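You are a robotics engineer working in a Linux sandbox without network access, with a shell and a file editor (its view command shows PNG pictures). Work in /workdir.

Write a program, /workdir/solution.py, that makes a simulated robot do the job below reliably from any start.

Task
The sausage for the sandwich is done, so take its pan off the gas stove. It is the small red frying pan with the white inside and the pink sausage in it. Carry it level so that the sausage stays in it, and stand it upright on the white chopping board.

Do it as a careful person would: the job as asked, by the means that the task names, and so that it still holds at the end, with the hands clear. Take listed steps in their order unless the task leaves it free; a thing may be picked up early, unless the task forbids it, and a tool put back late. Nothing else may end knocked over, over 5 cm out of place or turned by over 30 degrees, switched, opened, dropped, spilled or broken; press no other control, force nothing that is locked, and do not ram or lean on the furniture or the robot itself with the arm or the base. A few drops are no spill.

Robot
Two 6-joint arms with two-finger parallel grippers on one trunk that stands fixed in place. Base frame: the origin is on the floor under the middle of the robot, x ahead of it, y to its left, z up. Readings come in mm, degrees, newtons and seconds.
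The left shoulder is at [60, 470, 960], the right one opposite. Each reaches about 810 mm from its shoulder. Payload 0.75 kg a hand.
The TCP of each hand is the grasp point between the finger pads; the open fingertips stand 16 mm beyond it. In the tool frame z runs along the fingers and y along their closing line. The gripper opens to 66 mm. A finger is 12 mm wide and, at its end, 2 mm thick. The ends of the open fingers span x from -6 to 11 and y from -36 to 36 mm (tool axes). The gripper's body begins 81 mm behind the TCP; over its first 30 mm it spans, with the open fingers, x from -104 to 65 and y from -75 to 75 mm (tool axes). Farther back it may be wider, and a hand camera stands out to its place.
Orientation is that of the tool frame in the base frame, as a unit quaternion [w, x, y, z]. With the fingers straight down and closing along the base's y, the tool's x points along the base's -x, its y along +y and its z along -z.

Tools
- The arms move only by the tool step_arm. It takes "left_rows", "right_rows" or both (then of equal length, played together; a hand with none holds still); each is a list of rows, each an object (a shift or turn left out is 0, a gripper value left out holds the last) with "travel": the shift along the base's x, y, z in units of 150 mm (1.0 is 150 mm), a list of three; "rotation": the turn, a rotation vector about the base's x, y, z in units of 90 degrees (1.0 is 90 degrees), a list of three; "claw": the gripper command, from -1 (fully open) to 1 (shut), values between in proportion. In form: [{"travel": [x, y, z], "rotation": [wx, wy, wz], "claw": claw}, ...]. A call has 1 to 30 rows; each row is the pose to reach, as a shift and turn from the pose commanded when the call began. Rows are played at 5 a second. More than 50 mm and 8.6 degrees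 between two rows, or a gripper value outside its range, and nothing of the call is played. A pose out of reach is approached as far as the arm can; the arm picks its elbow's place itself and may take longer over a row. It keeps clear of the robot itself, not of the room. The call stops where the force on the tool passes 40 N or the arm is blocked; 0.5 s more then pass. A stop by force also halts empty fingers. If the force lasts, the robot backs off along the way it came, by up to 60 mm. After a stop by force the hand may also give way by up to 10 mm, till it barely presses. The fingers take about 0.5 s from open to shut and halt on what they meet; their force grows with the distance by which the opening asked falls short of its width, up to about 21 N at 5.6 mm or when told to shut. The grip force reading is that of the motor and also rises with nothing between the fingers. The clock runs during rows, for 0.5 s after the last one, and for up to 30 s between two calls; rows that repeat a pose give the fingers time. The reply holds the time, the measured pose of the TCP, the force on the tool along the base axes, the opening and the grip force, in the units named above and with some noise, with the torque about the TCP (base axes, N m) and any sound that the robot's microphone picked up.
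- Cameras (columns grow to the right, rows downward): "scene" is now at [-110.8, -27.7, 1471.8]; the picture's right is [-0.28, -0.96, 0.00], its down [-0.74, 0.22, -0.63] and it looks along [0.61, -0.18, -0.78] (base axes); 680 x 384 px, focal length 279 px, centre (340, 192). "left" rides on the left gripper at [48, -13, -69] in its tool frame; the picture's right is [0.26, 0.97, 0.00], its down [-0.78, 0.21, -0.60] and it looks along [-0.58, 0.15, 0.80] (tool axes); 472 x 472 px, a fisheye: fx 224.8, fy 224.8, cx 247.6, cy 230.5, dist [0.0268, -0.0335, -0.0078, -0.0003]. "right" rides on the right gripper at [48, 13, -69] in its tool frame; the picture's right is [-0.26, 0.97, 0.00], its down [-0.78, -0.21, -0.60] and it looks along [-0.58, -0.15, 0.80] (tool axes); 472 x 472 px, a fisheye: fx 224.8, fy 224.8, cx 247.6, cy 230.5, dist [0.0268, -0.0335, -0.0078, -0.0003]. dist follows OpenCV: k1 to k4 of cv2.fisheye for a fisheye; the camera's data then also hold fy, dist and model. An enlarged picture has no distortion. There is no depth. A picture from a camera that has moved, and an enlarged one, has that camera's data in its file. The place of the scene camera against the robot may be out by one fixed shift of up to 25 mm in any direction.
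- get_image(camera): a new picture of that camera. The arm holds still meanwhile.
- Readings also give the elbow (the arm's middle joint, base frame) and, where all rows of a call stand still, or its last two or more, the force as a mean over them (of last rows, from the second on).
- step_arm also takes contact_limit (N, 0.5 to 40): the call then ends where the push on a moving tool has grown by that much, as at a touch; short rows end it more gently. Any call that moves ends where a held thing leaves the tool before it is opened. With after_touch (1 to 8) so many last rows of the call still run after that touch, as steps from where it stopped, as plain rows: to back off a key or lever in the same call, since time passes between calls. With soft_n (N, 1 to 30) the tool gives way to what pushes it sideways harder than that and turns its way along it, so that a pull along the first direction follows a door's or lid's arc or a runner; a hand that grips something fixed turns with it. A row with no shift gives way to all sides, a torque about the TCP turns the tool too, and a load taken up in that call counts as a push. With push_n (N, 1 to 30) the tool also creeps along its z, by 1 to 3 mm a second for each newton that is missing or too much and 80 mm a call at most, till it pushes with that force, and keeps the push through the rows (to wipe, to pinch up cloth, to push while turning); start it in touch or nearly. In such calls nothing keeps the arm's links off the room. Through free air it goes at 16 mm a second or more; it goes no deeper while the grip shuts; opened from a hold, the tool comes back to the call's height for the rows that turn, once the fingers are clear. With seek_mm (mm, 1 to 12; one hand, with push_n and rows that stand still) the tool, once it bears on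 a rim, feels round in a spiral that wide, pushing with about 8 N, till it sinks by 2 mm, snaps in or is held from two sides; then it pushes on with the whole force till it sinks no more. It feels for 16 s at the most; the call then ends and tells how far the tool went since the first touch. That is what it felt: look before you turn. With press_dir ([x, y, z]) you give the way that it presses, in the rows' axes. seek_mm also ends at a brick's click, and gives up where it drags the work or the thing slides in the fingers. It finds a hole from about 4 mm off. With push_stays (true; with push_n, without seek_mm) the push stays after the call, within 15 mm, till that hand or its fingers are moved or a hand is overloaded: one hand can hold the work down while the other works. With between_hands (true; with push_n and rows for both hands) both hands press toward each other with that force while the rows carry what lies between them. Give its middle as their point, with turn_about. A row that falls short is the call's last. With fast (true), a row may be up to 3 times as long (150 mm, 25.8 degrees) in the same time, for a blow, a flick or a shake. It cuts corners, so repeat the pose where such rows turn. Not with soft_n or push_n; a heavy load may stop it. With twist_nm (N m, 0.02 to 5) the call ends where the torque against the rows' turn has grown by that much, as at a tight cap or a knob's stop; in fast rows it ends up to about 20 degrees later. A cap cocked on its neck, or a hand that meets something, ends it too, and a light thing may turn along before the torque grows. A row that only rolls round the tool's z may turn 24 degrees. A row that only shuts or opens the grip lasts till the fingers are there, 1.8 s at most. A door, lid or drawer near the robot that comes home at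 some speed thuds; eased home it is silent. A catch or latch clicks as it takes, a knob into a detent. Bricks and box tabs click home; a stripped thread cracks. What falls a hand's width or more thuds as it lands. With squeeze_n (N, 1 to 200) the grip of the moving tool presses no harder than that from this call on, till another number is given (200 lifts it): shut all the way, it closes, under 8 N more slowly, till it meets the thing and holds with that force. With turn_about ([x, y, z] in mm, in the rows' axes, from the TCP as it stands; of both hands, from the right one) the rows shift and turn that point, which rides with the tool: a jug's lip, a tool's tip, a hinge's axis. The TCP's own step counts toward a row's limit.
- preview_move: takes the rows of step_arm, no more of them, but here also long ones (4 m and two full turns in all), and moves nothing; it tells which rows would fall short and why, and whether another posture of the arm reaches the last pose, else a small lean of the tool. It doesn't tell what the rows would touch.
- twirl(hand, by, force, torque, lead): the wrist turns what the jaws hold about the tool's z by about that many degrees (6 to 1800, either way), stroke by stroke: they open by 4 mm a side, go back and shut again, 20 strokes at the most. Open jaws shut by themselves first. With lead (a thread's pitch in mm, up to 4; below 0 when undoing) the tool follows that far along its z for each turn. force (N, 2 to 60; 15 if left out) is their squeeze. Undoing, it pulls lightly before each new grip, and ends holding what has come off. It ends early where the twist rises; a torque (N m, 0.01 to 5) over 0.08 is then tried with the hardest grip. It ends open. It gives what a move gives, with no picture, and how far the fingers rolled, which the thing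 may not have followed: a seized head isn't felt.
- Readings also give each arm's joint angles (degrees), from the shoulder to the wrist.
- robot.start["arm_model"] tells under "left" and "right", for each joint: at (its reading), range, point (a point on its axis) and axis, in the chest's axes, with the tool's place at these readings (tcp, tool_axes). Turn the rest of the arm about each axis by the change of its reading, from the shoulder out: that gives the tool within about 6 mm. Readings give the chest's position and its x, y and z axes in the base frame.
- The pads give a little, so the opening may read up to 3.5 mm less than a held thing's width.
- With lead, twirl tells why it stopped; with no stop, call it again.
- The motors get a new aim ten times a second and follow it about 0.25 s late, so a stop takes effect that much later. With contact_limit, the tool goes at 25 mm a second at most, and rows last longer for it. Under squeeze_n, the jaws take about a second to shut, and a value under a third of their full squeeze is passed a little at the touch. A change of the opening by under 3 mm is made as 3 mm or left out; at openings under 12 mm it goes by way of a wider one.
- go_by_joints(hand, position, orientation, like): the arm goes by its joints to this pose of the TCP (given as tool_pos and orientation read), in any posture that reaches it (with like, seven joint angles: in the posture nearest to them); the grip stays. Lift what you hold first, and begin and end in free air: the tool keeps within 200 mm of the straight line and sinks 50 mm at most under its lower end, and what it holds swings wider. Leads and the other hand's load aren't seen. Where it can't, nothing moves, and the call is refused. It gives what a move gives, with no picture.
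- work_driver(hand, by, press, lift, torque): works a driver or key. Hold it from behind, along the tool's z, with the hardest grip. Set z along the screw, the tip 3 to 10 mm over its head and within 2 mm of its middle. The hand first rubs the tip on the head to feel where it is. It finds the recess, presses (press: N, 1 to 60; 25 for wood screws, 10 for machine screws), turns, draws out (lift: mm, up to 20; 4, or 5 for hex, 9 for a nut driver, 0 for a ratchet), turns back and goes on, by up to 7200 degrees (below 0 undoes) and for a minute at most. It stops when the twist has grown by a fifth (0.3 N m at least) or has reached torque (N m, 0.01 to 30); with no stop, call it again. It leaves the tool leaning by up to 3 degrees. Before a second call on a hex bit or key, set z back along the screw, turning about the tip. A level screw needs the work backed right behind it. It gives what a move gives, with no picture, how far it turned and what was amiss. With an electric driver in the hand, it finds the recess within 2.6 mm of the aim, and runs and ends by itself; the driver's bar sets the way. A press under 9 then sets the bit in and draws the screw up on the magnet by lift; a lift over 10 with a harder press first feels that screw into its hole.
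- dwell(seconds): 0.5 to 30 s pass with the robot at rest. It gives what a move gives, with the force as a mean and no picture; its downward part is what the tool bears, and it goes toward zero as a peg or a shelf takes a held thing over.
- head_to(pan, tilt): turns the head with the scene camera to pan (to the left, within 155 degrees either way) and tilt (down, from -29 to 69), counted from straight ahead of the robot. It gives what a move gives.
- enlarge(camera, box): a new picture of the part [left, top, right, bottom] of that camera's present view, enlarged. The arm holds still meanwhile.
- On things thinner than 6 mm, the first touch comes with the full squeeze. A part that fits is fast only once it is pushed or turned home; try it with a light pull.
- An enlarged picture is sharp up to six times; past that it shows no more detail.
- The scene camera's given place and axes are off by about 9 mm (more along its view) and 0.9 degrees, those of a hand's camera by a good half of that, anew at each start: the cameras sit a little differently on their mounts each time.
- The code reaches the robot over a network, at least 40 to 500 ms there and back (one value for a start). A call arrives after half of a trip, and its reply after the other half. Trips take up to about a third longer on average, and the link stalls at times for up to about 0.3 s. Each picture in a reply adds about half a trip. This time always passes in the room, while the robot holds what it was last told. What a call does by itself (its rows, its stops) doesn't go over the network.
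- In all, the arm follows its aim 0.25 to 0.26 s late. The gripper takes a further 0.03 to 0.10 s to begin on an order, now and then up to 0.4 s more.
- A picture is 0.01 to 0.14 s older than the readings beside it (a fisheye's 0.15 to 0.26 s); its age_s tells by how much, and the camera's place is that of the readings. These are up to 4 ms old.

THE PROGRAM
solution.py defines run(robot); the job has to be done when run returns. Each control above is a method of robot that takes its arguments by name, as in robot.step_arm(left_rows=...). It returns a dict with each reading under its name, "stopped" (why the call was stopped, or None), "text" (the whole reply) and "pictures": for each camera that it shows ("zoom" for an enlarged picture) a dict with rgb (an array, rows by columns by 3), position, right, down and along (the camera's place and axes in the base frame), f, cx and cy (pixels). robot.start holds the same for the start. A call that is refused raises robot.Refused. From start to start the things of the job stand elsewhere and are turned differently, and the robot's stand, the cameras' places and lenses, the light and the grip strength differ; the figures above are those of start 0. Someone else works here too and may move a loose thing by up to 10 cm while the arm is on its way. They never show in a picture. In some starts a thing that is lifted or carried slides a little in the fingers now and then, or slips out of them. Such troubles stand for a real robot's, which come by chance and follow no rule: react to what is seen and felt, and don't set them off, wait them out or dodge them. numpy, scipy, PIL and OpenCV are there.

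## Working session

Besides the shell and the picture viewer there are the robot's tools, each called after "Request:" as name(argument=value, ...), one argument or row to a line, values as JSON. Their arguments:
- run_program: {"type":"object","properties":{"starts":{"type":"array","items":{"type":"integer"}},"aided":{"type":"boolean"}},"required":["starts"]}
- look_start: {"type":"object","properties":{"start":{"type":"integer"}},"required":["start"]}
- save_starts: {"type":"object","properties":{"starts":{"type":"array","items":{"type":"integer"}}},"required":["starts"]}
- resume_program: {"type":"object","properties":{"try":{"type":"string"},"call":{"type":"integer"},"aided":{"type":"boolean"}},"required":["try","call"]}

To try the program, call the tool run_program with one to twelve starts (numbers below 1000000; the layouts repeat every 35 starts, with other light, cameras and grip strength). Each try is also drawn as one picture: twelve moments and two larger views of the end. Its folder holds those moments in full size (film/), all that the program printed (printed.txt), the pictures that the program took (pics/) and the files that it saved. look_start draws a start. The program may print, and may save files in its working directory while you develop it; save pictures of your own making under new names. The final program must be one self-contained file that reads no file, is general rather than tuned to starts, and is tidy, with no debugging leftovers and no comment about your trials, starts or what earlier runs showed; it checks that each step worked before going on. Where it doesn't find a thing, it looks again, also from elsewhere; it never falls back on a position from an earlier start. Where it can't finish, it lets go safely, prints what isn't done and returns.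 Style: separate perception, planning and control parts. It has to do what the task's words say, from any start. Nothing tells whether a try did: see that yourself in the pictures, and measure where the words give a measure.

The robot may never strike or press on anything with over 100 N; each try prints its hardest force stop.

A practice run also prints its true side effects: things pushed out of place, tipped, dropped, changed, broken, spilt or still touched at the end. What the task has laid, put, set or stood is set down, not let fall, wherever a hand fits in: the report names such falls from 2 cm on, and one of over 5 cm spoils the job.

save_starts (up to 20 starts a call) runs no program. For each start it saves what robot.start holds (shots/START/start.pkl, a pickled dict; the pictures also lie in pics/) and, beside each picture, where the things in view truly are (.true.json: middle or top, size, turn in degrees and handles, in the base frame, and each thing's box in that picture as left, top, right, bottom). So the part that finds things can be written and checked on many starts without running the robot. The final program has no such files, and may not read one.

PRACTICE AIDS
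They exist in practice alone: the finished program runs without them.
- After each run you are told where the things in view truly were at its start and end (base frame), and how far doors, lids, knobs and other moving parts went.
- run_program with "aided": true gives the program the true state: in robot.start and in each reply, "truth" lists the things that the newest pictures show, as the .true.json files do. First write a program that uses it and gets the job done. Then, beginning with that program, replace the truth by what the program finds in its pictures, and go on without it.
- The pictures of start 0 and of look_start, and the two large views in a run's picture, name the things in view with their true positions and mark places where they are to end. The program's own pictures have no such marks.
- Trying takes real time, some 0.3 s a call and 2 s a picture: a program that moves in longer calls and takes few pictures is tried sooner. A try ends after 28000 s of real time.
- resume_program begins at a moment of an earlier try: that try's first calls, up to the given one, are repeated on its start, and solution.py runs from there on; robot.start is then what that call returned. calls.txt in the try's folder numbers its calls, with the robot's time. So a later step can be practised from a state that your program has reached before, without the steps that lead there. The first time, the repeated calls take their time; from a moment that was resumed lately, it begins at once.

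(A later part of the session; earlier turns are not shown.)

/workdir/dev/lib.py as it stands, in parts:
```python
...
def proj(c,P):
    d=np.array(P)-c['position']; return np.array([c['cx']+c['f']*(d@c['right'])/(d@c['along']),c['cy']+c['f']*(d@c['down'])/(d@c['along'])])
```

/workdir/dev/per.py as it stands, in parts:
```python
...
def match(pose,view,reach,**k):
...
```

View /tmp/v/a.png

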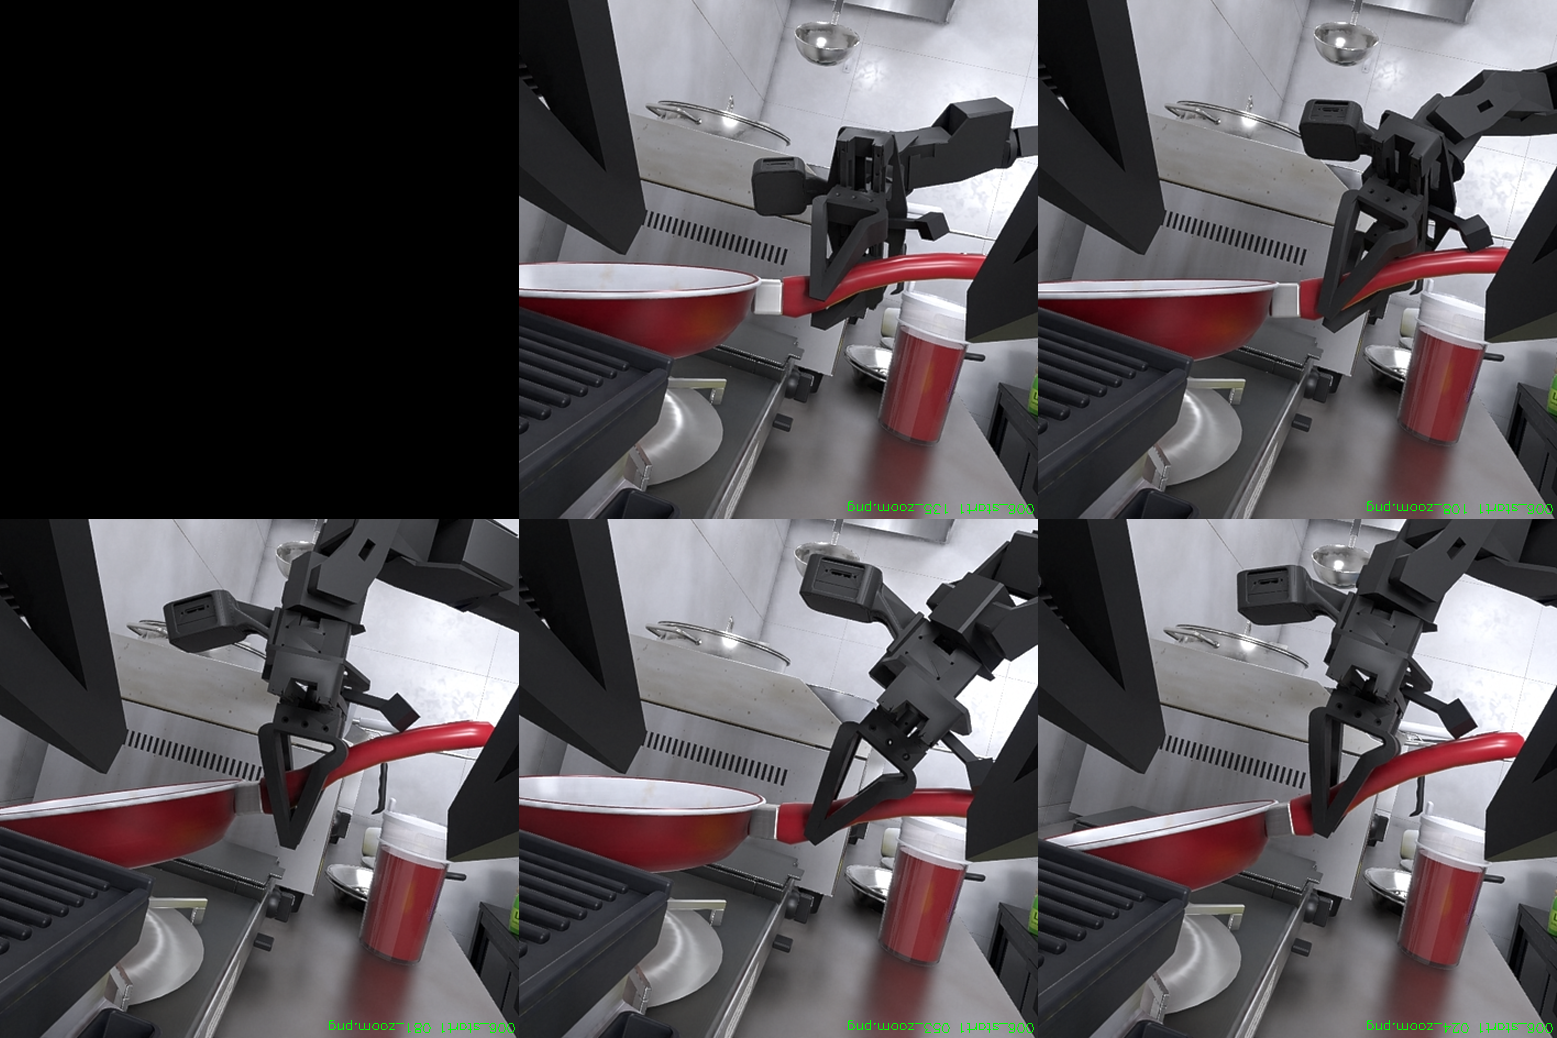

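```bash
cd /workdir; mkdir -p src; cat > src/1_head.py <<'E'
"""Take the red frying pan off the stove and stand it on the white chopping board.

The pan and the board are found by fitting their outlines to the pictures. The
hand camera guides the right hand to the handle; the scene camera then keeps the
pan level, brings it over the board and tells when it has come to rest.
Lengths are in mm and angles in degrees.
"""
from dataclasses import dataclass

import cv2
import numpy as np
from scipy import ndimage
from scipy.interpolate import PchipInterpolator
from scipy.optimize import least_squares
from scipy.spatial.transform import Rotation, Slerp

# ---------------------------------------------------------------------------
# Geometry
# ---------------------------------------------------------------------------

UP = np.array([0.0, 0.0, 1.0])

# The pan's frame: origin under the middle of the bowl, x along the handle, z up.
RIM_RADIUS, RIM_HEIGHT = 90.3, 39.0     # the thin red line round the rim
FOOT_RADIUS = 65.0
HANDLE = PchipInterpolator(             # x -> height, half width, half thickness
    [111, 124, 141, 156, 176, 197, 218, 238, 250],
    [[29.3, 10.8, 14.3], [31.0, 11.0, 13.2], [36.8, 11.4, 10.8],
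     [42.6, 11.6, 9.6], [48.4, 12.4, 8.6], [52.1, 12.9, 8.4],
     [53.6, 13.2, 8.4], [53.0, 12.1, 7.0], [52.5, 8.0, 6.0]])

# The board's frame: origin in the middle of its top, y along its long sides.
BOARD_HALF = np.array([130.0, 200.0])
BOARD_THICKNESS = 14.0


def unit(v):
    return v / np.maximum(np.linalg.norm(v, axis=-1, keepdims=True), 1e-9)


def turn(vector):
    """The matrix (or matrices) of a rotation vector."""
    return Rotation.from_rotvec(vector, degrees=True).as_matrix()


def turn_between(start, end):
    """The rotation vector that takes one orientation to another."""
    return Rotation.from_matrix(end @ start.T).as_rotvec(degrees=True)


def bearing(v):
    return np.degrees(np.arctan2(v[1], v[0]))


def circle(radius, height, count):
    a = np.linspace(0, 2 * np.pi, count, endpoint=False)
    return np.column_stack([radius * np.cos(a), radius * np.sin(a), np.full(count, height)])


def handle_axis(x):
    """Points on the middle line of the handle."""
    x = np.asarray(x, float)
    return np.stack([x, np.zeros_like(x), HANDLE(x)[..., 0]], axis=-1)


@dataclass
class Pose:
    p: np.ndarray
    R: np.ndarray

    @staticmethod
    def level(place, yaw):
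        return Pose(np.array(place, float), turn(yaw * UP))

    def __matmul__(self, other):
        return Pose(self.at(other.p), self.R @ other.R)

    def at(self, points):
        return self.p + np.asarray(points, float) @ self.R.T

    def local(self, points):
        return (points - self.p) @ self.R

    def moved(self, shift, rotation=(0, 0, 0)):
        return Pose(self.p + shift, turn(rotation) @ self.R)

    @property
    def yaw(self):
        return bearing(self.R[:, 0])

    @property
    def tilt(self):
        return np.degrees(np.arccos(np.clip(self.R[2, 2], -1, 1)))


E
cat > src/2_per.py <<'E'
# ---------------------------------------------------------------------------
# Perception
# ---------------------------------------------------------------------------

SEARCH_HEIGHTS = np.arange(760.0, 961.0, 25.0)      # where a thing may stand
SEARCH_MIDDLE, SEARCH_RADIUS = np.array([450.0, 0.0]), 700.0
RIM_POINTS = 90
PAN_MIDDLE = np.array([70.0, 0.0, RIM_HEIGHT])


class View:
    """A picture with the model of the camera that took it."""

    def __init__(self, picture):
        self.rgb = cv2.GaussianBlur(np.asarray(picture["rgb"], np.float32), (0, 0), 0.6)
        axes = np.column_stack([picture["right"], picture["down"], picture["along"]])
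        self.camera = Pose(np.array(picture["position"], float), Rotation.from_matrix(axes).as_matrix())
        self.focal = np.array([picture["f"], picture.get("fy", picture["f"])])
        self.centre = np.array([picture["cx"], picture["cy"]]) - 0.5
        self.fisheye = picture["dist"] if picture.get("model") == "fisheye" else None
        self.size = np.array(self.rgb.shape[1::-1])

    def project(self, points):
        d = self.camera.local(points)
        if self.fisheye is None:
            return self.centre + self.focal * d[..., :2] / np.maximum(d[..., 2:], 1.0)
        angle = np.arctan2(np.hypot(d[..., 0], d[..., 1]), d[..., 2]).clip(0, 1.35)
        bent = angle * np.polyval([*self.fisheye[::-1], 1.0], angle ** 2)
        return self.centre + self.focal * unit(d[..., :2]) * bent[..., None]

    def on_plane(self, pixels, height):
        """Where the rays of an undistorted picture meet a level plane."""
        rays = np.column_stack([(pixels - self.centre) / self.focal, np.ones(len(pixels))]) @ self.camera.R.T
        return self.camera.p + rays * ((height - self.camera.p[2]) / np.minimum(rays[:, 2:], -1e-3))

    def pixels_per_mm(self, point):
        return self.focal[0] / np.linalg.norm(point - self.camera.p)

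    def box(self, points, margin):
        """The part of the picture that holds the points with a margin in mm, or None."""
        pixels = self.project(points)
        pad = margin * self.pixels_per_mm(points.mean(0))
        low = np.clip(pixels.min(0) - pad, 0, self.size)
        high = np.clip(pixels.max(0) + pad, 0, self.size)
        return [int(v) for v in (*low, *high)] if (high - low).min() > 20 else None

    def red(self):
        r, g, b = cv2.split(self.rgb)
        return ((r - np.maximum(g, b) > 0.36 * (r + 20)) & (g - b < 0.08 * r)).astype(np.float32)

    def pink(self):
        r, g, b = cv2.split(self.rgb)
        return ((r - g > 0.13 * r) & (g > 0.42 * r) & (g - b > -0.03 * r)
                & (g - b < r - g) & (r > 80)).astype(np.float32)

    def whiteness(self):
        lowest = self.rgb.min(2)
        return np.clip(lowest / np.percentile(lowest, 97), 0, 1).astype(np.float32)

    def rim_line(self):
        """Thin red lines next to white."""
        r, g, b = cv2.split(self.rgb)
        patch = np.ones((7, 7), np.uint8)
        ridge = cv2.morphologyEx(cv2.GaussianBlur(r - (g + b) / 2, (0, 0), 0.7), cv2.MORPH_TOPHAT, patch)
        return (ridge > 11) & (cv2.dilate(self.whiteness(), patch) > 0.7)


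def sample(image, pixels):
    return cv2.remap(image, pixels.astype(np.float32), None, cv2.INTER_LINEAR)


class Profiles:
    """The colours along short lines that cross an outline from inside to outside."""

    STEP, BORDER = 0.25, 5.0        # pixels

    def __init__(self, view, pose, outline, reach):
        self.points, along, outward = outline
        self.pixels = view.project(pose.at(self.points))
        along = unit(view.project(pose.at(self.points + along)) - self.pixels)
        outward = view.project(pose.at(self.points + outward)) - self.pixels
        across = np.column_stack([-along[:, 1], along[:, 0]])
        self.across = across * np.sign(np.sum(across * outward, axis=1, keepdims=True))
        self.view = view
        self.reach = max(2.5, reach * view.pixels_per_mm(pose.p))
        self.offsets = np.arange(-self.reach - self.BORDER, self.reach + self.BORDER, self.STEP)
        lines = self.pixels[:, None] + self.across[:, None] * self.offsets[:, None]
        self.rgb = np.mean([sample(view.rgb, lines + k * along[:, None]) for k in (-1.5, 0, 1.5)], axis=0)
        self.found = np.zeros(len(self.points), bool)

    def shifted(self, values, pixels):
        """The values that lie so many pixels farther out."""
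        index = np.arange(len(self.offsets)) + round(pixels / self.STEP)
        return values[:, index.clip(0, len(self.offsets) - 1)]

    def fall(self, values):
        """How fast the values fall outward, per pixel."""
        return -ndimage.gaussian_filter1d(values, 0.8 / self.STEP, axis=1, order=1, mode="nearest") / self.STEP

    def pick(self, strength):
        """Move each point to its strongest response; one under 1 counts as none."""
        weight = np.exp(-0.5 * (self.offsets / self.reach) ** 2) * (abs(self.offsets) <= self.reach)
        peaks = strength * (strength >= ndimage.maximum_filter1d(strength, 3, axis=1))
        best = np.argmax(peaks * weight, axis=1)
        self.found = (peaks * (weight > 0))[np.arange(len(best)), best] > 1
        self.pixels = self.pixels + self.across * self.offsets[best, None]
        return self

    def errors(self, pose):
        miss = self.view.project(pose.at(self.points)) - self.pixels
        return np.sum(miss * self.across, axis=1) * self.found


def fit_outline(pose, match, reaches, level_weight=0.0):
    """Refine a pose till its outline lies on the picture's; also tells which points do."""
    for reach in reaches:
        edges = match(pose, reach)

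        def errors(x):
            trial = pose.moved(x[:3], x[3:])
            return np.r_[edges.errors(trial), 0.01 * x, np.tile(level_weight * trial.R[:2, 2], 20)]

        x = least_squares(errors, np.zeros(6), loss="cauchy", f_scale=max(0.5, reach / 5), max_nfev=25).x
        pose = pose.moved(x[:3], x[3:])
    return pose, edges.found & (abs(edges.errors(pose)) < 1.2)


def pan_outline(eye):
    """Points, tangents and outward directions of the rim and of the handle's silhouette."""
    radial = circle(1, 0, RIM_POINTS)
    parts = [(circle(RIM_RADIUS, RIM_HEIGHT, RIM_POINTS), np.cross(UP, radial), radial)]
    x = np.linspace(113, 240, 26)
    z, wide, thick = HANDLE(x).T
    eye_y, eye_z = eye[1] / wide, (eye[2] - z - HANDLE(x, 1)[:, 0] * (eye[0] - x)) / thick
    for side in (-1, 1):
        a = np.arctan2(eye_z, eye_y) + side * np.arccos(1 / np.maximum(np.hypot(eye_y, eye_z), 1))
        points = np.column_stack([x, wide * np.cos(a), z + thick * np.sin(a)])
        parts.append((points, unit(np.gradient(points, axis=0)), np.column_stack([0 * a, np.cos(a), np.sin(a)])))
    return [np.vstack(column) for column in zip(*parts)]


def match_pan(view, pan, reach):
    lines = Profiles(view, pan, pan_outline(pan.local(view.camera.p)), reach)
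    r, g, b = np.moveaxis(lines.rgb, -1, 0)
    tint = ndimage.gaussian_filter1d(r - (g + b) / 2, 2, axis=1)
    inside = lines.shifted(g, -3)
    ridge = tint - np.maximum(lines.shifted(tint, -2.5), lines.shifted(tint, 2.5))
    rim = ridge / (0.025 * (inside + 40)) * (inside > 70)
    redness = tint / (r + 20)
    handle = lines.fall(tint) / 6 * (lines.shifted(redness, -2.5) > 0.33) * (lines.shifted(redness, 4) < 0.3)
    return lines.pick(np.vstack([rim[:RIM_POINTS], handle[RIM_POINTS:]]))


class PanScorer:
    """Rates many poses of the pan at once by the colours that they land on."""

    def __init__(self, view):
        self.view = view
        self.red, self.white = view.red(), view.whiteness()
        self.to_rim = ndimage.distance_transform_edt(~view.rim_line()).astype(np.float32)

    def values(self, image, places, turns, points):
        return sample(image, self.view.project(places[:, None] + points @ turns.transpose(0, 2, 1)))

    def __call__(self, places, turns, blur):
        red = cv2.GaussianBlur(self.red, (0, 0), blur / 2)
        rim = 1 / (1 + (self.to_rim / np.float32(blur)) ** 2)
        axis = handle_axis(np.linspace(115, 250, 10))
        beside = np.vstack([axis[2::2] + [0, 28, 0], axis[2::2] - [0, 28, 0], [[275, 0, 53]]])
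        terms = [(1.0, red, axis), (-1.0, red, beside), (0.7, self.white, circle(72, RIM_HEIGHT, 12)),
                 (1.5, rim, circle(RIM_RADIUS, RIM_HEIGHT, 24))]
        return sum(w * self.values(image, places, turns, points).mean(1) for w, image, points in terms)


def pan_candidates(view, count=4):
    """Rough poses, best first, of red handles with a white bowl at one end."""
    score = PanScorer(view)
    pink = cv2.dilate(cv2.erode(view.pink(), np.ones((3, 3), np.uint8)), np.ones((9, 9), np.uint8))
    pixels = 2.0 * np.argwhere(score.red[::2, ::2] > 0)[:, ::-1]
    middle = handle_axis(185)
    inside = np.vstack([circle(55, RIM_HEIGHT, 10), circle(20, RIM_HEIGHT, 4)])
    rated = []
    for height in SEARCH_HEIGHTS[::2]:
        spots = view.on_plane(pixels, height + middle[2])
        spots = spots[np.linalg.norm(spots[:, :2] - SEARCH_MIDDLE, axis=1) < SEARCH_RADIUS]
        if len(spots) == 0:
            continue
        spots = spots[::1 + len(spots) // 600]
        turns = np.tile(turn(np.outer(np.arange(0, 360, 8), UP)), (len(spots), 1, 1))
        places = np.repeat(spots, len(turns) // len(spots), axis=0) - turns @ middle
        marks = score(places, turns, 2.0) + 0.4 * score.values(pink, places, turns, inside).max(1)
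        rated += [(marks[i], Pose(places[i], turns[i])) for i in np.argsort(-marks)[:300]]
    chosen = []
    for _, pan in sorted(rated, key=lambda item: -item[0]):
        if len(chosen) < count and all(
                np.linalg.norm(view.project(pan.p) - view.project(other.p)) > 20 for other in chosen):
            chosen.append(pan)
    return chosen


def locate_pan(view, guess, shift, yaw, tilt):
    """The pan's pose, sought about a guess that is that uncertain; None if it isn't there."""
    score, random = PanScorer(view), np.random.default_rng(0)
    scale = view.pixels_per_mm(guess.p)
    best, most = None, 0
    for widen in (0.5, 1.0, 1.0, 1.5):
        mean, spread = np.zeros(6), np.diag((widen * np.array([shift] * 3 + [tilt, tilt, yaw])) ** 2)
        for blur in (12, 10, 8, 6, 5, 4, 3, 2):
            x = random.multivariate_normal(mean, spread, 1200)
            turns = turn(x[:, 3:]) @ guess.R
            places = guess.at(PAN_MIDDLE) + x[:, :3] - turns @ PAN_MIDDLE
            top = np.argsort(-score(places, turns, max(1.5, blur * scale)))[:40]
            mean, spread = x[top].mean(0), 1.5 * np.cov(x[top].T)
        pan, agrees = fit_outline(Pose(places[top[0]], turns[top[0]]),
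                                  lambda pose, reach: match_pan(view, pose, reach), (8, 4, 2, 2))
        rim, handle = agrees[:RIM_POINTS].mean(), agrees[RIM_POINTS:].mean()
        if rim > 0.33 and handle > 0.3 and rim + handle > max(most, 0.85):
            best, most = pan, rim + handle
        if most > 1.4:
            break
    return best


def holds_sausage(view, pan):
    """Whether a pink patch of some size shows inside the rim."""
    bowl = np.zeros(view.rgb.shape[:2], np.float32)
    cv2.fillPoly(bowl, [view.project(pan.at(circle(RIM_RADIUS - 5, RIM_HEIGHT, 40))).astype(np.int32)], 1)
    patch = cv2.morphologyEx(view.pink() * bowl, cv2.MORPH_OPEN, np.ones((3, 3), np.uint8))
    return patch.sum() / view.pixels_per_mm(pan.p) ** 2 > 120


def rough_board(view, heights, cell=6.0):
    """The level rectangle of the board's size that is whitest inside and best edged."""
    white = view.whiteness()
    steps = np.arange(-SEARCH_RADIUS, SEARCH_RADIUS, cell)
    grid = np.stack([*np.meshgrid(steps, steps, indexing="ij"), np.zeros((len(steps),) * 2)], axis=-1)
    half = np.round(BOARD_HALF / cell).astype(int)
    corners = np.float32([[0, 0], [0, 1], [1, 1], [1, 0]]) * 40 + len(steps) // 2
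    best, board = -1.0, None
    for height in heights:
        for yaw in range(-90, 90, 3):
            frame = Pose.level([*SEARCH_MIDDLE, height], yaw)
            seen = view.project(frame.at(grid[corners[:, 1].astype(int), corners[:, 0].astype(int)]))
            top = cv2.warpPerspective(white, cv2.getPerspectiveTransform(np.float32(seen), corners), grid.shape[:2])
            marks = 3 * ndimage.uniform_filter(np.clip((top - 0.6) / 0.25, 0, 1), 2 * half - 3)
            for axis in (0, 1):
                for side in (-1, 1):
                    inner, outer = np.roll(top, 2 * side, axis), np.roll(top, -2 * side, axis)
                    edge = np.clip((inner - outer) / 0.2, 0, 1) * (inner > 0.7)
                    edge = ndimage.uniform_filter1d(edge, 2 * half[1 - axis], axis=1 - axis)
                    marks += np.roll(edge, -side * half[axis], axis)
            if marks.max() > best:
                best = marks.max()
                board = Pose(frame.at(grid[np.unravel_index(marks.argmax(), marks.shape)]), frame.R)
    return board


def board_outline(eye):
    """Points, tangents and outward directions of the board's silhouette, side by side."""
    parts = []
    for outward in np.array([[1.0, 0, 0], [0, 1, 0], [-1, 0, 0], [0, -1, 0]]):
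        along = np.cross(UP, outward)
        out, length = BOARD_HALF @ abs(outward[:2]), BOARD_HALF @ abs(along[:2])
        points = out * outward + np.outer(np.linspace(-0.92, 0.92, 30) * length, along)
        parts.append((points, np.tile(along, (30, 1)), np.tile(outward, (30, 1))))
    return [np.vstack(column) for column in zip(*parts)]


def match_board(view, board, reach):
    lines = Profiles(view, board, board_outline(board.local(view.camera.p)), reach)
    grey = lines.rgb.min(2)
    white = np.percentile(grey[:, 0], 70) + 1
    return lines.pick(lines.fall(grey) / (0.015 * white) * (lines.shifted(grey, -3) > 0.85 * white))


def locate_board(view, guess):
    """The board's pose near a guess, or None if its edges aren't there."""
    board, agrees = fit_outline(guess, lambda pose, reach: match_board(view, pose, reach),
                                (22, 12, 6, 3), level_weight=15.0)
    sides = np.sort(agrees.reshape(4, -1).mean(1))
    return board if sides[1] > 0.25 and sides.mean() > 0.45 and board.tilt < 6 else None


E
cat > /tmp/c.py <<'E'
exec(open('src/1_head.py').read()+open('src/2_per.py').read())
import pickle,os,json,time
np.set_printoptions(precision=1,suppress=True,linewidth=200)
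for s in sorted(map(int,os.listdir('shots'))):
    d=pickle.load(open(f'shots/{s}/start.pkl','rb')); v=View(d['pictures']['scene'])
    T={t['name']:t for t in json.load(open(f'shots/{s}/pics/000_scene.true.json'))['things']}
    t=time.time(); C=pan_candidates(v); t1=time.time(); b0=rough_board(v,SEARCH_HEIGHTS); b=locate_board(v,b0); t2=time.time()
    tp=np.array(T['red frying pan']['centre'])+[83,-8.7,-31]; tb=np.array(T['chopping board']['centre'])+[0,0,7]
    print(s,[int(np.linalg.norm(v.project(c.p)-v.project(tp))) for c in C],C[0].p-tp,round(C[0].yaw),'|',b0.p-tb,b and (b.p-tb),b and round((b.yaw-T['chopping board']['yaw']+90)%180-90,1),f'{t1-t:.1f} {t2-t1:.1f}')
P,G=pickle.load(open('dev/views.pkl','rb'))
for (p,R),g in zip(P,G):
    t=time.time(); q=locate_pan(View(g[0]),Pose(p,R).moved([20,-20,15],[4,-4,8]),25,8,5); print(p,q and (q.p,round(q.yaw,1),round(q.tilt,1),holds_sausage(View(g[0]),q)),round(time.time()-t,2))
E
python3 /tmp/c.py | sed 's/np.float64//g'
```

```text
0 [6, 129, 13, 51] [133.1  -6.2 -79. ] 176 | [ 7.9 17.9 21. ] [ 6.1 20.3 24.4] -0.5 0.3 1.2
1 [4, 298, 135, 278] [ 81.6 -10.6 -79. ] 176 | [-7.7 18.3 -4. ] [-18.2  13.4  17.4] 0.2 0.3 1.3
3 [0, 128, 55, 149] [103.7 -19.7 -79. ] 176 | [28.5 -8.7 -4. ] [ 11.2 -10.7  11.4] 0.5 0.3 1.4
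4 [3, 22, 187, 25] [ 98.6 -23.3 -79. ] 176 | [ 7.8 -1.4 -4. ] [-5.4 -6.7 10.6] -0.0 0.4 1.4
6 [10, 12, 78, 157] [ 81.6 -51.8 -79. ] 168 | [ -7. -14.  -4.] [-12.8 -13.2  13.9] -0.2 0.3 1.4
7 [147, 152, 252, 126] [-127.7 -472.5 -129. ] 136 | [ 22.   18.7 -29. ] [ 4.  15.3 -5.2] 0.5 0.2 1.4
8 [1, 278, 22, 260] [ 157.9  -49.8 -129. ] 176 | [ 17. -11.  -4.] [  6.3 -12.2   6.7] 0.7 0.5 1.3
9 [4, 70, 20, 163] [ 210.2  -14.9 -129. ] 168 | [10. 16. 21.] [-7.  11.5 35.2] -0.2 0.2 1.3
10 [5, 17, 176, 248] [ 174.9  -22.1 -129. ] 176 | [ 49.   9. -29.] [24.9  5.1 -0.9] 0.3 0.4 1.4
11 [2, 136, 22, 230] [105.8 -35.9 -79. ] 176 | [ 11. -12.  -4.] [  0.7 -11.9   8.6] -0.2 0.3 1.4
12 [3, 143, 242, 69] [ 78.9  -9.7 -79. ] 176 | [ 6.1  3.4 -4. ] [-3.9  5.3  3.1] -0.1 0.3 1.4
13 [5, 124, 261, 68] [  5.7   3.7 -29. ] 176 | [-11.8   5.3 -29. ] [-26.   -3.7  -3. ] 0.4 0.3 1.3
14 [6, 51, 155, 23] [ 85.1 -12.3 -29. ] 176 | [18. -3. 21.] [11.3 -9.5 25.5] 0.3 0.4 1.1
16 [4, 80, 161, 21] [ 83.1  -8.5 -79. ] 176 | [-1. -5. -4.] [-5.5 -7.5 -2.9] -0.0 0.4 1.3
17 [6, 129, 50, 209] [ 236.7  -14.  -129. ] -176 | [ 14.2 -11.2  21. ] [  6.5 -12.3  23.5] -0.7 0.2 1.4
18 [6, 292, 28, 267] [ 155.5  -77.  -129. ] 176 | [ 20.1 -16.3  -4. ] [ 12.4 -17.2   5.9] -0.7 0.5 1.3
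19 [5, 111, 254, 117] [ 137.8  -57.2 -129. ] 168 | [ 4.1  4.2 -4. ] None None 0.2 1.4
20 [9, 250, 182, 26] [ 112.7  -25.5 -129. ] 176 | [-16.7  10.6  -4. ] [-24.1   4.7   3.6] 0.3 0.6 1.3
21 [4, 185, 148, 58] [ 150.5  -62.3 -129. ] 176 | [-7. -1. 21.] [-13.2  -6.5  23.3] -1.1 0.3 1.3
22 [1, 21, 312, 74] [ 164.2  -34.1 -129. ] 176 | [23.  1. -4.] [11.7 -5.1  3.6] -0.7 0.4 1.4
23 [8, 78, 21, 11] [ 90.6   7.5 -79. ] 176 | [ 32.7  16.3 -29. ] [ 7.4 11.8 -6.6] 0.6 0.5 1.0
24 [8, 127, 61, 83] [ 152.1   -4.4 -129. ] 176 | [26.5 25.  -4. ] [11.2 26.6 11.3] 0.3 0.2 1.3
27 [5, 126, 242, 222] [117.   7. -79.] 176 | [27.4 12.6 -4. ] [10.3 13.4 12.2] 0.5 0.2 1.3
28 [2, 24, 161, 72] [118.9 -35.7 -79. ] 176 | [ 29.1 -10.3  -4. ] [ 19.  -10.    9.6] -0.5 0.4 1.0
29 [7, 14, 66, 15] [ 156.5  -13.1 -129. ] 176 | [13.  17.6 -4. ] [-1.2 16.5  8.3] 1.1 0.1 1.2
30 [5, 298, 176, 284] [ 176.8  -59.3 -129. ] 176 | [ 20.7 -19.   -4. ] [  9.  -17.2   8. ] -0.4 0.5 1.3
31 [7, 34, 213, 12] [ 83.9 -49.1 -79. ] 176 | [  7. -16.  -4.] [ -5.5 -17.7   8.7] -0.0 0.7 1.4
32 [272, 288, 6, 140] [166.1 839.6  71. ] -144 | [12.2 28.2 21. ] [-2.5 24.4 30. ] 0.4 0.3 1.5
33 [3, 74, 95, 22] [ 98.7 -26.2 -79. ] 176 | [10.7 -4.7 -4. ] [-7.3 -8.3 19.6] 0.5 0.4 1.2
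40 [7, 68, 135, 255] [ 146.3    1.8 -129. ] 176 | [ 7.3 25.4 -4. ] [ 2.5 16.7 -0. ] -0.4 0.2 1.2
[ 710.4 -108.9  905.7] (array([ 735.7, -112. ,  888.2]), (174.2), (0.5), np.True_) 0.12
[ 723.3 -127.1  904.4] None 0.52
[ 724.  -128.   902.2] None 0.69
[ 723.  -127.8  902.1] None 0.67
[ 723.3 -127.2  901.3] (array([ 729.3, -125.8,  897.1]), (175.8), (3.3), np.True_) 0.53
[ 723.2 -126.5  901.5] None 0.52
[ 722.7 -132.5  898.9] (array([ 728.6, -128.3,  892.6]), (176.1), (2.5), np.True_) 0.13
[ 718.4 -130.7  891.8] (array([ 723.6, -124.2,  889.1]), (176.5), (2.7), np.True_) 0.42
[ 719.1 -185.   888.6] None 0.55
[ 716.6 -128.1  898.3] (array([ 731.7, -112. ,  877.4]), (178.2), (3.8), np.True_) 0.48
[ 724.3 -121.9  910.1] None 0.57
[ 722.1 -121.4  910.8] None 0.67
[ 701.6 -202.   933. ] (array([ 727.2, -208.3,  915.8]), (173.9), (1.0), np.True_) 0.16
[ 690.5 -233.2  859.9] (array([ 698.5, -234.8,  850.6]), (173.2), (6.5), np.True_) 0.19
[ 713.2 -235.1  894.1] (array([ 719.6, -229.7,  891.1]), (173.0), (3.9), np.False_) 0.73
```

```bash
cd /workdir; cat > /tmp/d.py <<'E'
exec(open('src/1_head.py').read()+open('src/2_per.py').read())
import pickle,os,json,time
np.set_printoptions(precision=2,suppress=True,linewidth=200)
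ims=[]
for s in sorted(map(int,os.listdir('shots'))):
    d=pickle.load(open(f'shots/{s}/start.pkl','rb')); v=View(d['pictures']['right']); w=View(d['pictures']['scene'])
    T=Pose(np.array(d['right_tool_pos']),Rotation.from_quat(np.roll(d['right_orientation'],-1)).as_matrix())
    if s%3==0: print(s,T.local(v.camera.p),T.R.T@v.camera.R[:,2],v.focal,v.centre,v.size,w.focal,w.size)
    ims.append(v.rgb.mean(2))
cv2.imwrite('/tmp/v/a.png',cv2.resize(np.hstack([np.mean(ims,0),np.max(ims,0)]),None,fx=1.3,fy=1.3))
E
python3 /tmp/d.py
```

```text
0 [ 46.78  13.21 -70.95] [-0.58 -0.15  0.8 ] [224.8 224.8] [247.1 230. ] [472 472] [279.2 279.2] [680 384]
3 [ 47.1   11.82 -71.02] [-0.58 -0.15  0.8 ] [224.8 224.8] [247.1 230. ] [472 472] [259.5 259.5] [680 384]
6 [ 48.74  12.33 -70.61] [-0.58 -0.15  0.8 ] [224.8 224.8] [247.1 230. ] [472 472] [315.3 315.3] [680 384]
9 [ 47.72  13.53 -70.74] [-0.58 -0.15  0.8 ] [224.8 224.8] [247.1 230. ] [472 472] [312.2 312.2] [680 384]
12 [ 47.57  13.43 -70.83] [-0.58 -0.15  0.8 ] [224.8 224.8] [247.1 230. ] [472 472] [250.5 250.5] [680 384]
18 [ 47.7   11.73 -70.71] [-0.58 -0.15  0.8 ] [224.8 224.8] [247.1 230. ] [472 472] [285.7 285.7] [680 384]
21 [ 48.07  11.61 -71.07] [-0.58 -0.15  0.8 ] [224.8 224.8] [247.1 230. ] [472 472] [234. 234.] [680 384]
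24 [ 48.03  13.83 -70.83] [-0.58 -0.15  0.8 ] [224.8 224.8] [247.1 230. ] [472 472] [246.4 246.4] [680 384]
27 [ 47.6   13.83 -70.73] [-0.58 -0.15  0.8 ] [224.8 224.8] [247.1 230. ] [472 472] [238. 238.] [680 384]
30 [ 47.17  12.48 -70.6 ] [-0.58 -0.15  0.8 ] [224.8 224.8] [247.1 230. ] [472 472] [305.5 305.5] [680 384]
33 [ 49.01  12.8  -70.77] [-0.58 -0.15  0.8 ] [224.8 224.8] [247.1 230. ] [472 472] [274.6 274.6] [680 384][ WARN:0@0.759] global loadsave.cpp:1063 imwrite_ Unsupported depth image for selected encoder is fallbacked to CV_8U.
```

View /tmp/v/a.png

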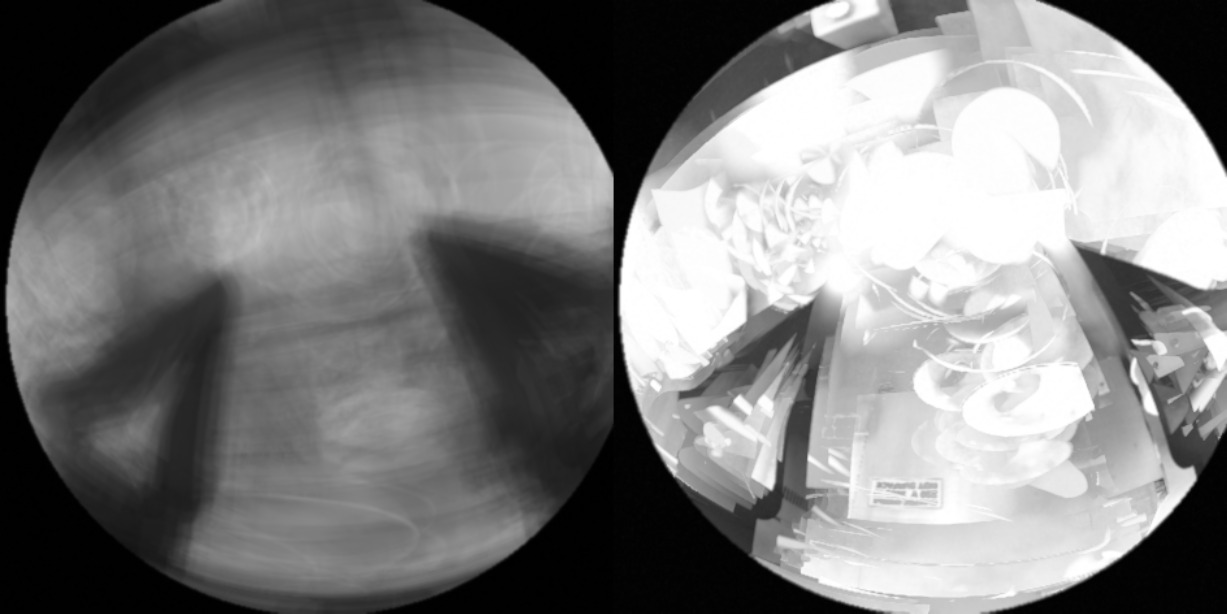

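```bash
cd /workdir; cat > /tmp/d.py <<'E'
exec(open('src/1_head.py').read()+open('src/2_per.py').read())
import pickle,os,json,time
np.set_printoptions(precision=1,suppress=True,linewidth=200)
D=[]
for s in sorted(map(int,os.listdir('shots'))):
    d=pickle.load(open(f'shots/{s}/start.pkl','rb')); v=View(d['pictures']['right'])
    D.append((v,Pose(np.array(d['right_tool_pos']),Rotation.from_quat(np.roll(d['right_orientation'],-1)).as_matrix())))
v,T=D[0]
print(v.project(T.at([[11,-36,16],[11,-33,16],[-6,-33,16],[6,-35,16],[11,36,16],[11,33,16],[-6,33,16],[6,35,16]])))
def back(px,axis,val):
    f=lambda x:np.r_[v.project(T.at(x))-px,x[axis]-val]
    return least_squares(f,[0,0,0]).x
E=np.array([[back([163,218],2,12),back([80,267],2,-25)],[back([181,240],2,8),back([167,350],2,-42)],[back([330,169],2,12),back([420,181],2,-25)],[back([322,200],2,5),back([365,310],2,-42)]])
OUT=np.array([[1,0,0],[0,1,0],[1,0,0],[-1,0,0]],float)
print(E.reshape(4,6))
def outl(E):
    t=np.linspace(0,1,15)[:,None]
    return [np.vstack(c) for c in zip(*[(a+t*(b-a),np.tile(unit(b-a),(15,1)),np.tile(o,(15,1))) for (a,b),o in zip(E,OUT)])]
def mt(v,T,reach):
    L=Profiles(v,T,outl(E),reach); g=np.log(L.rgb.max(2)+25)
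    return L.pick(-L.fall(g)/.05*(L.shifted(L.rgb.max(2),-3)<85))
def ft(v,T):
    x=np.zeros(6)
    for reach in (10,5,2,1):
        e=mt(v,T.moved(x[:3],x[3:]),reach)
        x=least_squares(lambda x:np.r_[e.errors(T.moved(x[:3],x[3:])),x[:3]*.05,x[3:]*.7],x,loss='cauchy',f_scale=max(.5,reach/4)).x
    return T.moved(x[:3],x[3:]),e
for it in range(6):
    F=[ft(v,T) for v,T in D]
    off=np.array([np.r_[T.local(q.p),T.R.T@turn_between(T.R,q.R)] for (q,e),(v,T) in zip(F,D)])
    m=np.median(off,0)
    def res(x):
        P=outl(E+x.reshape(4,2,3))[0]; o=[]
        for q,e in F: e.points=P; o.append(e.errors(q))
        return np.r_[np.concatenate(o),x*.3]
    E=E+least_squares(res,np.zeros(24),loss='soft_l1',f_scale=.3).x.reshape(4,2,3)
    E=E@turn(m[3:]).T+off.mean(0)[:3]
    print(off.mean(0),off.std(0))
print(repr(E.round(1)))
for (q,e),o in zip(F,off): print(o,(e.found&(abs(e.errors(q))<1)).reshape(4,-1).sum(1),end=' ; ')
ims=[]
for (q,e),(v,T) in list(zip(F,D))[:6]:
    im=v.rgb[:,:,::-1].astype('u1').copy()
    for p in v.project(q.at(outl(E)[0])): cv2.circle(im,tuple(p.round().astype(int).tolist()),1,(0,255,0),-1)
    for p in v.project(q.at([[6,-35,16],[-6,-33,16],[6,33,16],[-6,33,16]])): cv2.circle(im,tuple(p.round().astype(int).tolist()),1,(0,0,255),-1)
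    ims.append(im[120:400])
cv2.imwrite('/tmp/v/a.png',np.vstack([np.hstack(ims[:3]),np.hstack(ims[3:])]))
E
python3 /tmp/d.py
```

```text
[[163.5 199.7]
 [169.1 198. ]
 [183.7 227.3]
 [169.8 208.1]
 [322.6 160.5]
 [315.8 161.8]
 [319.9 196.7]
 [321.6 171.7]]
[[  4.  -38.4  12.   13.3 -60.5 -25. ]
 [ -7.5 -33.1   8.  -16.4 -32.1 -42. ]
 [  8.4  37.7  12.   17.7  53.9 -25. ]
 [ -1.   31.2   5.   -7.6  31.1 -42. ]]
[ 2.3  1.  -4.1  0.5  2.   2.1] [ 4.6  3.2 12.9  1.9  1.1  2.2]
[ 1.1  0.4 -2.2  1.   0.2  0.2] [3.9 2.6 5.2 1.5 0.7 1.1]
[ 0.1  0.2 -0.6  0.5 -0.   0.2] [3.8 2.9 4.2 0.8 0.5 0.6]
[ 0.1  0.1 -0.3  0.2 -0.1  0.2] [3.9 3.  4.1 0.4 0.4 0.5]
[ 0. -0. -0.  0. -0.  0.] [3.9 3.  4.2 0.3 0.4 0.5]
[ 0.  0. -0.  0. -0. -0.] [4.  3.  4.2 0.3 0.4 0.4]
array([[[ 10.5, -37. ,   5.9],
        [ 17.5, -54.6, -30.8]],

       [[  1.5, -28.5,  -0.9],
        [-15.5, -33.3, -47. ]],

       [[ 10.4,  39.7,   5.3],
        [ 17.4,  56.5, -31.3]],

       [[  3.6,  31.3,  -2.6],
        [-12.3,  35.6, -47.7]]])
[ 3.1 10.  -1.2 -0.2 -0.7 -0.6] [11 13 15 15] ; [ 3.  -2.7 -2.  -0.5 -0.2 -0.7] [13 12 14  4] ; [ 2.6 -1.3  0.7 -0.4  0.2  0.4] [13 12 14 13] ; [ 5.9 -3.   2.1  0.2 -0.3  0.7] [12 12  9 13] ; [ 4.1 -2.2 -1.7  0.7  0.6 -0.2] [14 14 15 12] ; [-2.   3.5 -3.3  0.1 -0.2 -0.4] [15 13 15 13] ; [ 0.8  2.1  0.  -0.   0.2 -0.5] [13 15 11 12] ; [-0.1  1.5  2.7  0.4  0.4 -0.7] [15 13 15 11] ; [-0.2  1.5  3.8 -0.7 -0.4 -0.5] [13 12 14 12] ; [-6.3 -1.6  8.   0.2 -0.  -0. ] [12 15 13 14] ; [-2.2  0.9  1.4 -0.1  0.4  0.1] [12 14 14  9] ; [ 0.7 -2.9 -1.3 -0.1 -0.1  0.1] [15 12 15 10] ; [ 3.7  2.7 -6.8 -0.1 -0.6 -0.6] [13 14 15 10] ; [-0.4  0.4 -5.5 -0.1  0.1 -0.2] [13 14 13 12] ; [-2.8 -3.5  0.8  0.4 -0.4  0.3] [15 13 15 14] ; [-3.8 -2.3 -0.1 -0.2  0.5  0.2] [13 15 14  6] ; [-6.7 -0.2  6.9  0.4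  0.2 -0.3] [15 13 15 10] ; [-1.2  1.7 -2.5 -0.8  0.4  0.3] [13 14 15 12] ; [-0.8  1.4  8.5  0.2 -0.4  0.2] [15 15 15 13] ; [-9.7 -1.1  7.6  0.2 -0.   0.2] [14 11 15 12] ; [-0.8  3.4 -1.2  0.4 -0.3 -0.5] [13 12 15  9] ; [-2.7 -1.5 -2.7 -0.1 -0.8  0.6] [14 15 15 12] ; [ 8.1 -5.3 -2.8  0.2 -0.5  0.6] [15 15 15 14] ; [ 2.8  2.5 -1.3 -0.1 -0.1 -0.1] [13 11 15 13] ; [-3.7  0.  -4.  -0.1  0.4 -0.1] [13 15 13 15] ; [ 1.6  2.7  5.6 -0.  -0.1 -0.4] [14 15 15 13] ; [-2.3 -4.8 -3.4 -0.1  0.6  1.1] [11 14 15 12] ; [-1.7 -2.  -2.   0.7  0.2  0.3] [14 11 15 11] ; [ 4.2 -0.8  1.6  0.2  0.3  0.1] [12 15  9 14] ; [ 6.7  1.1 -8.3  0.2  0.4  0. ] [14 11 15  7] ; 
```

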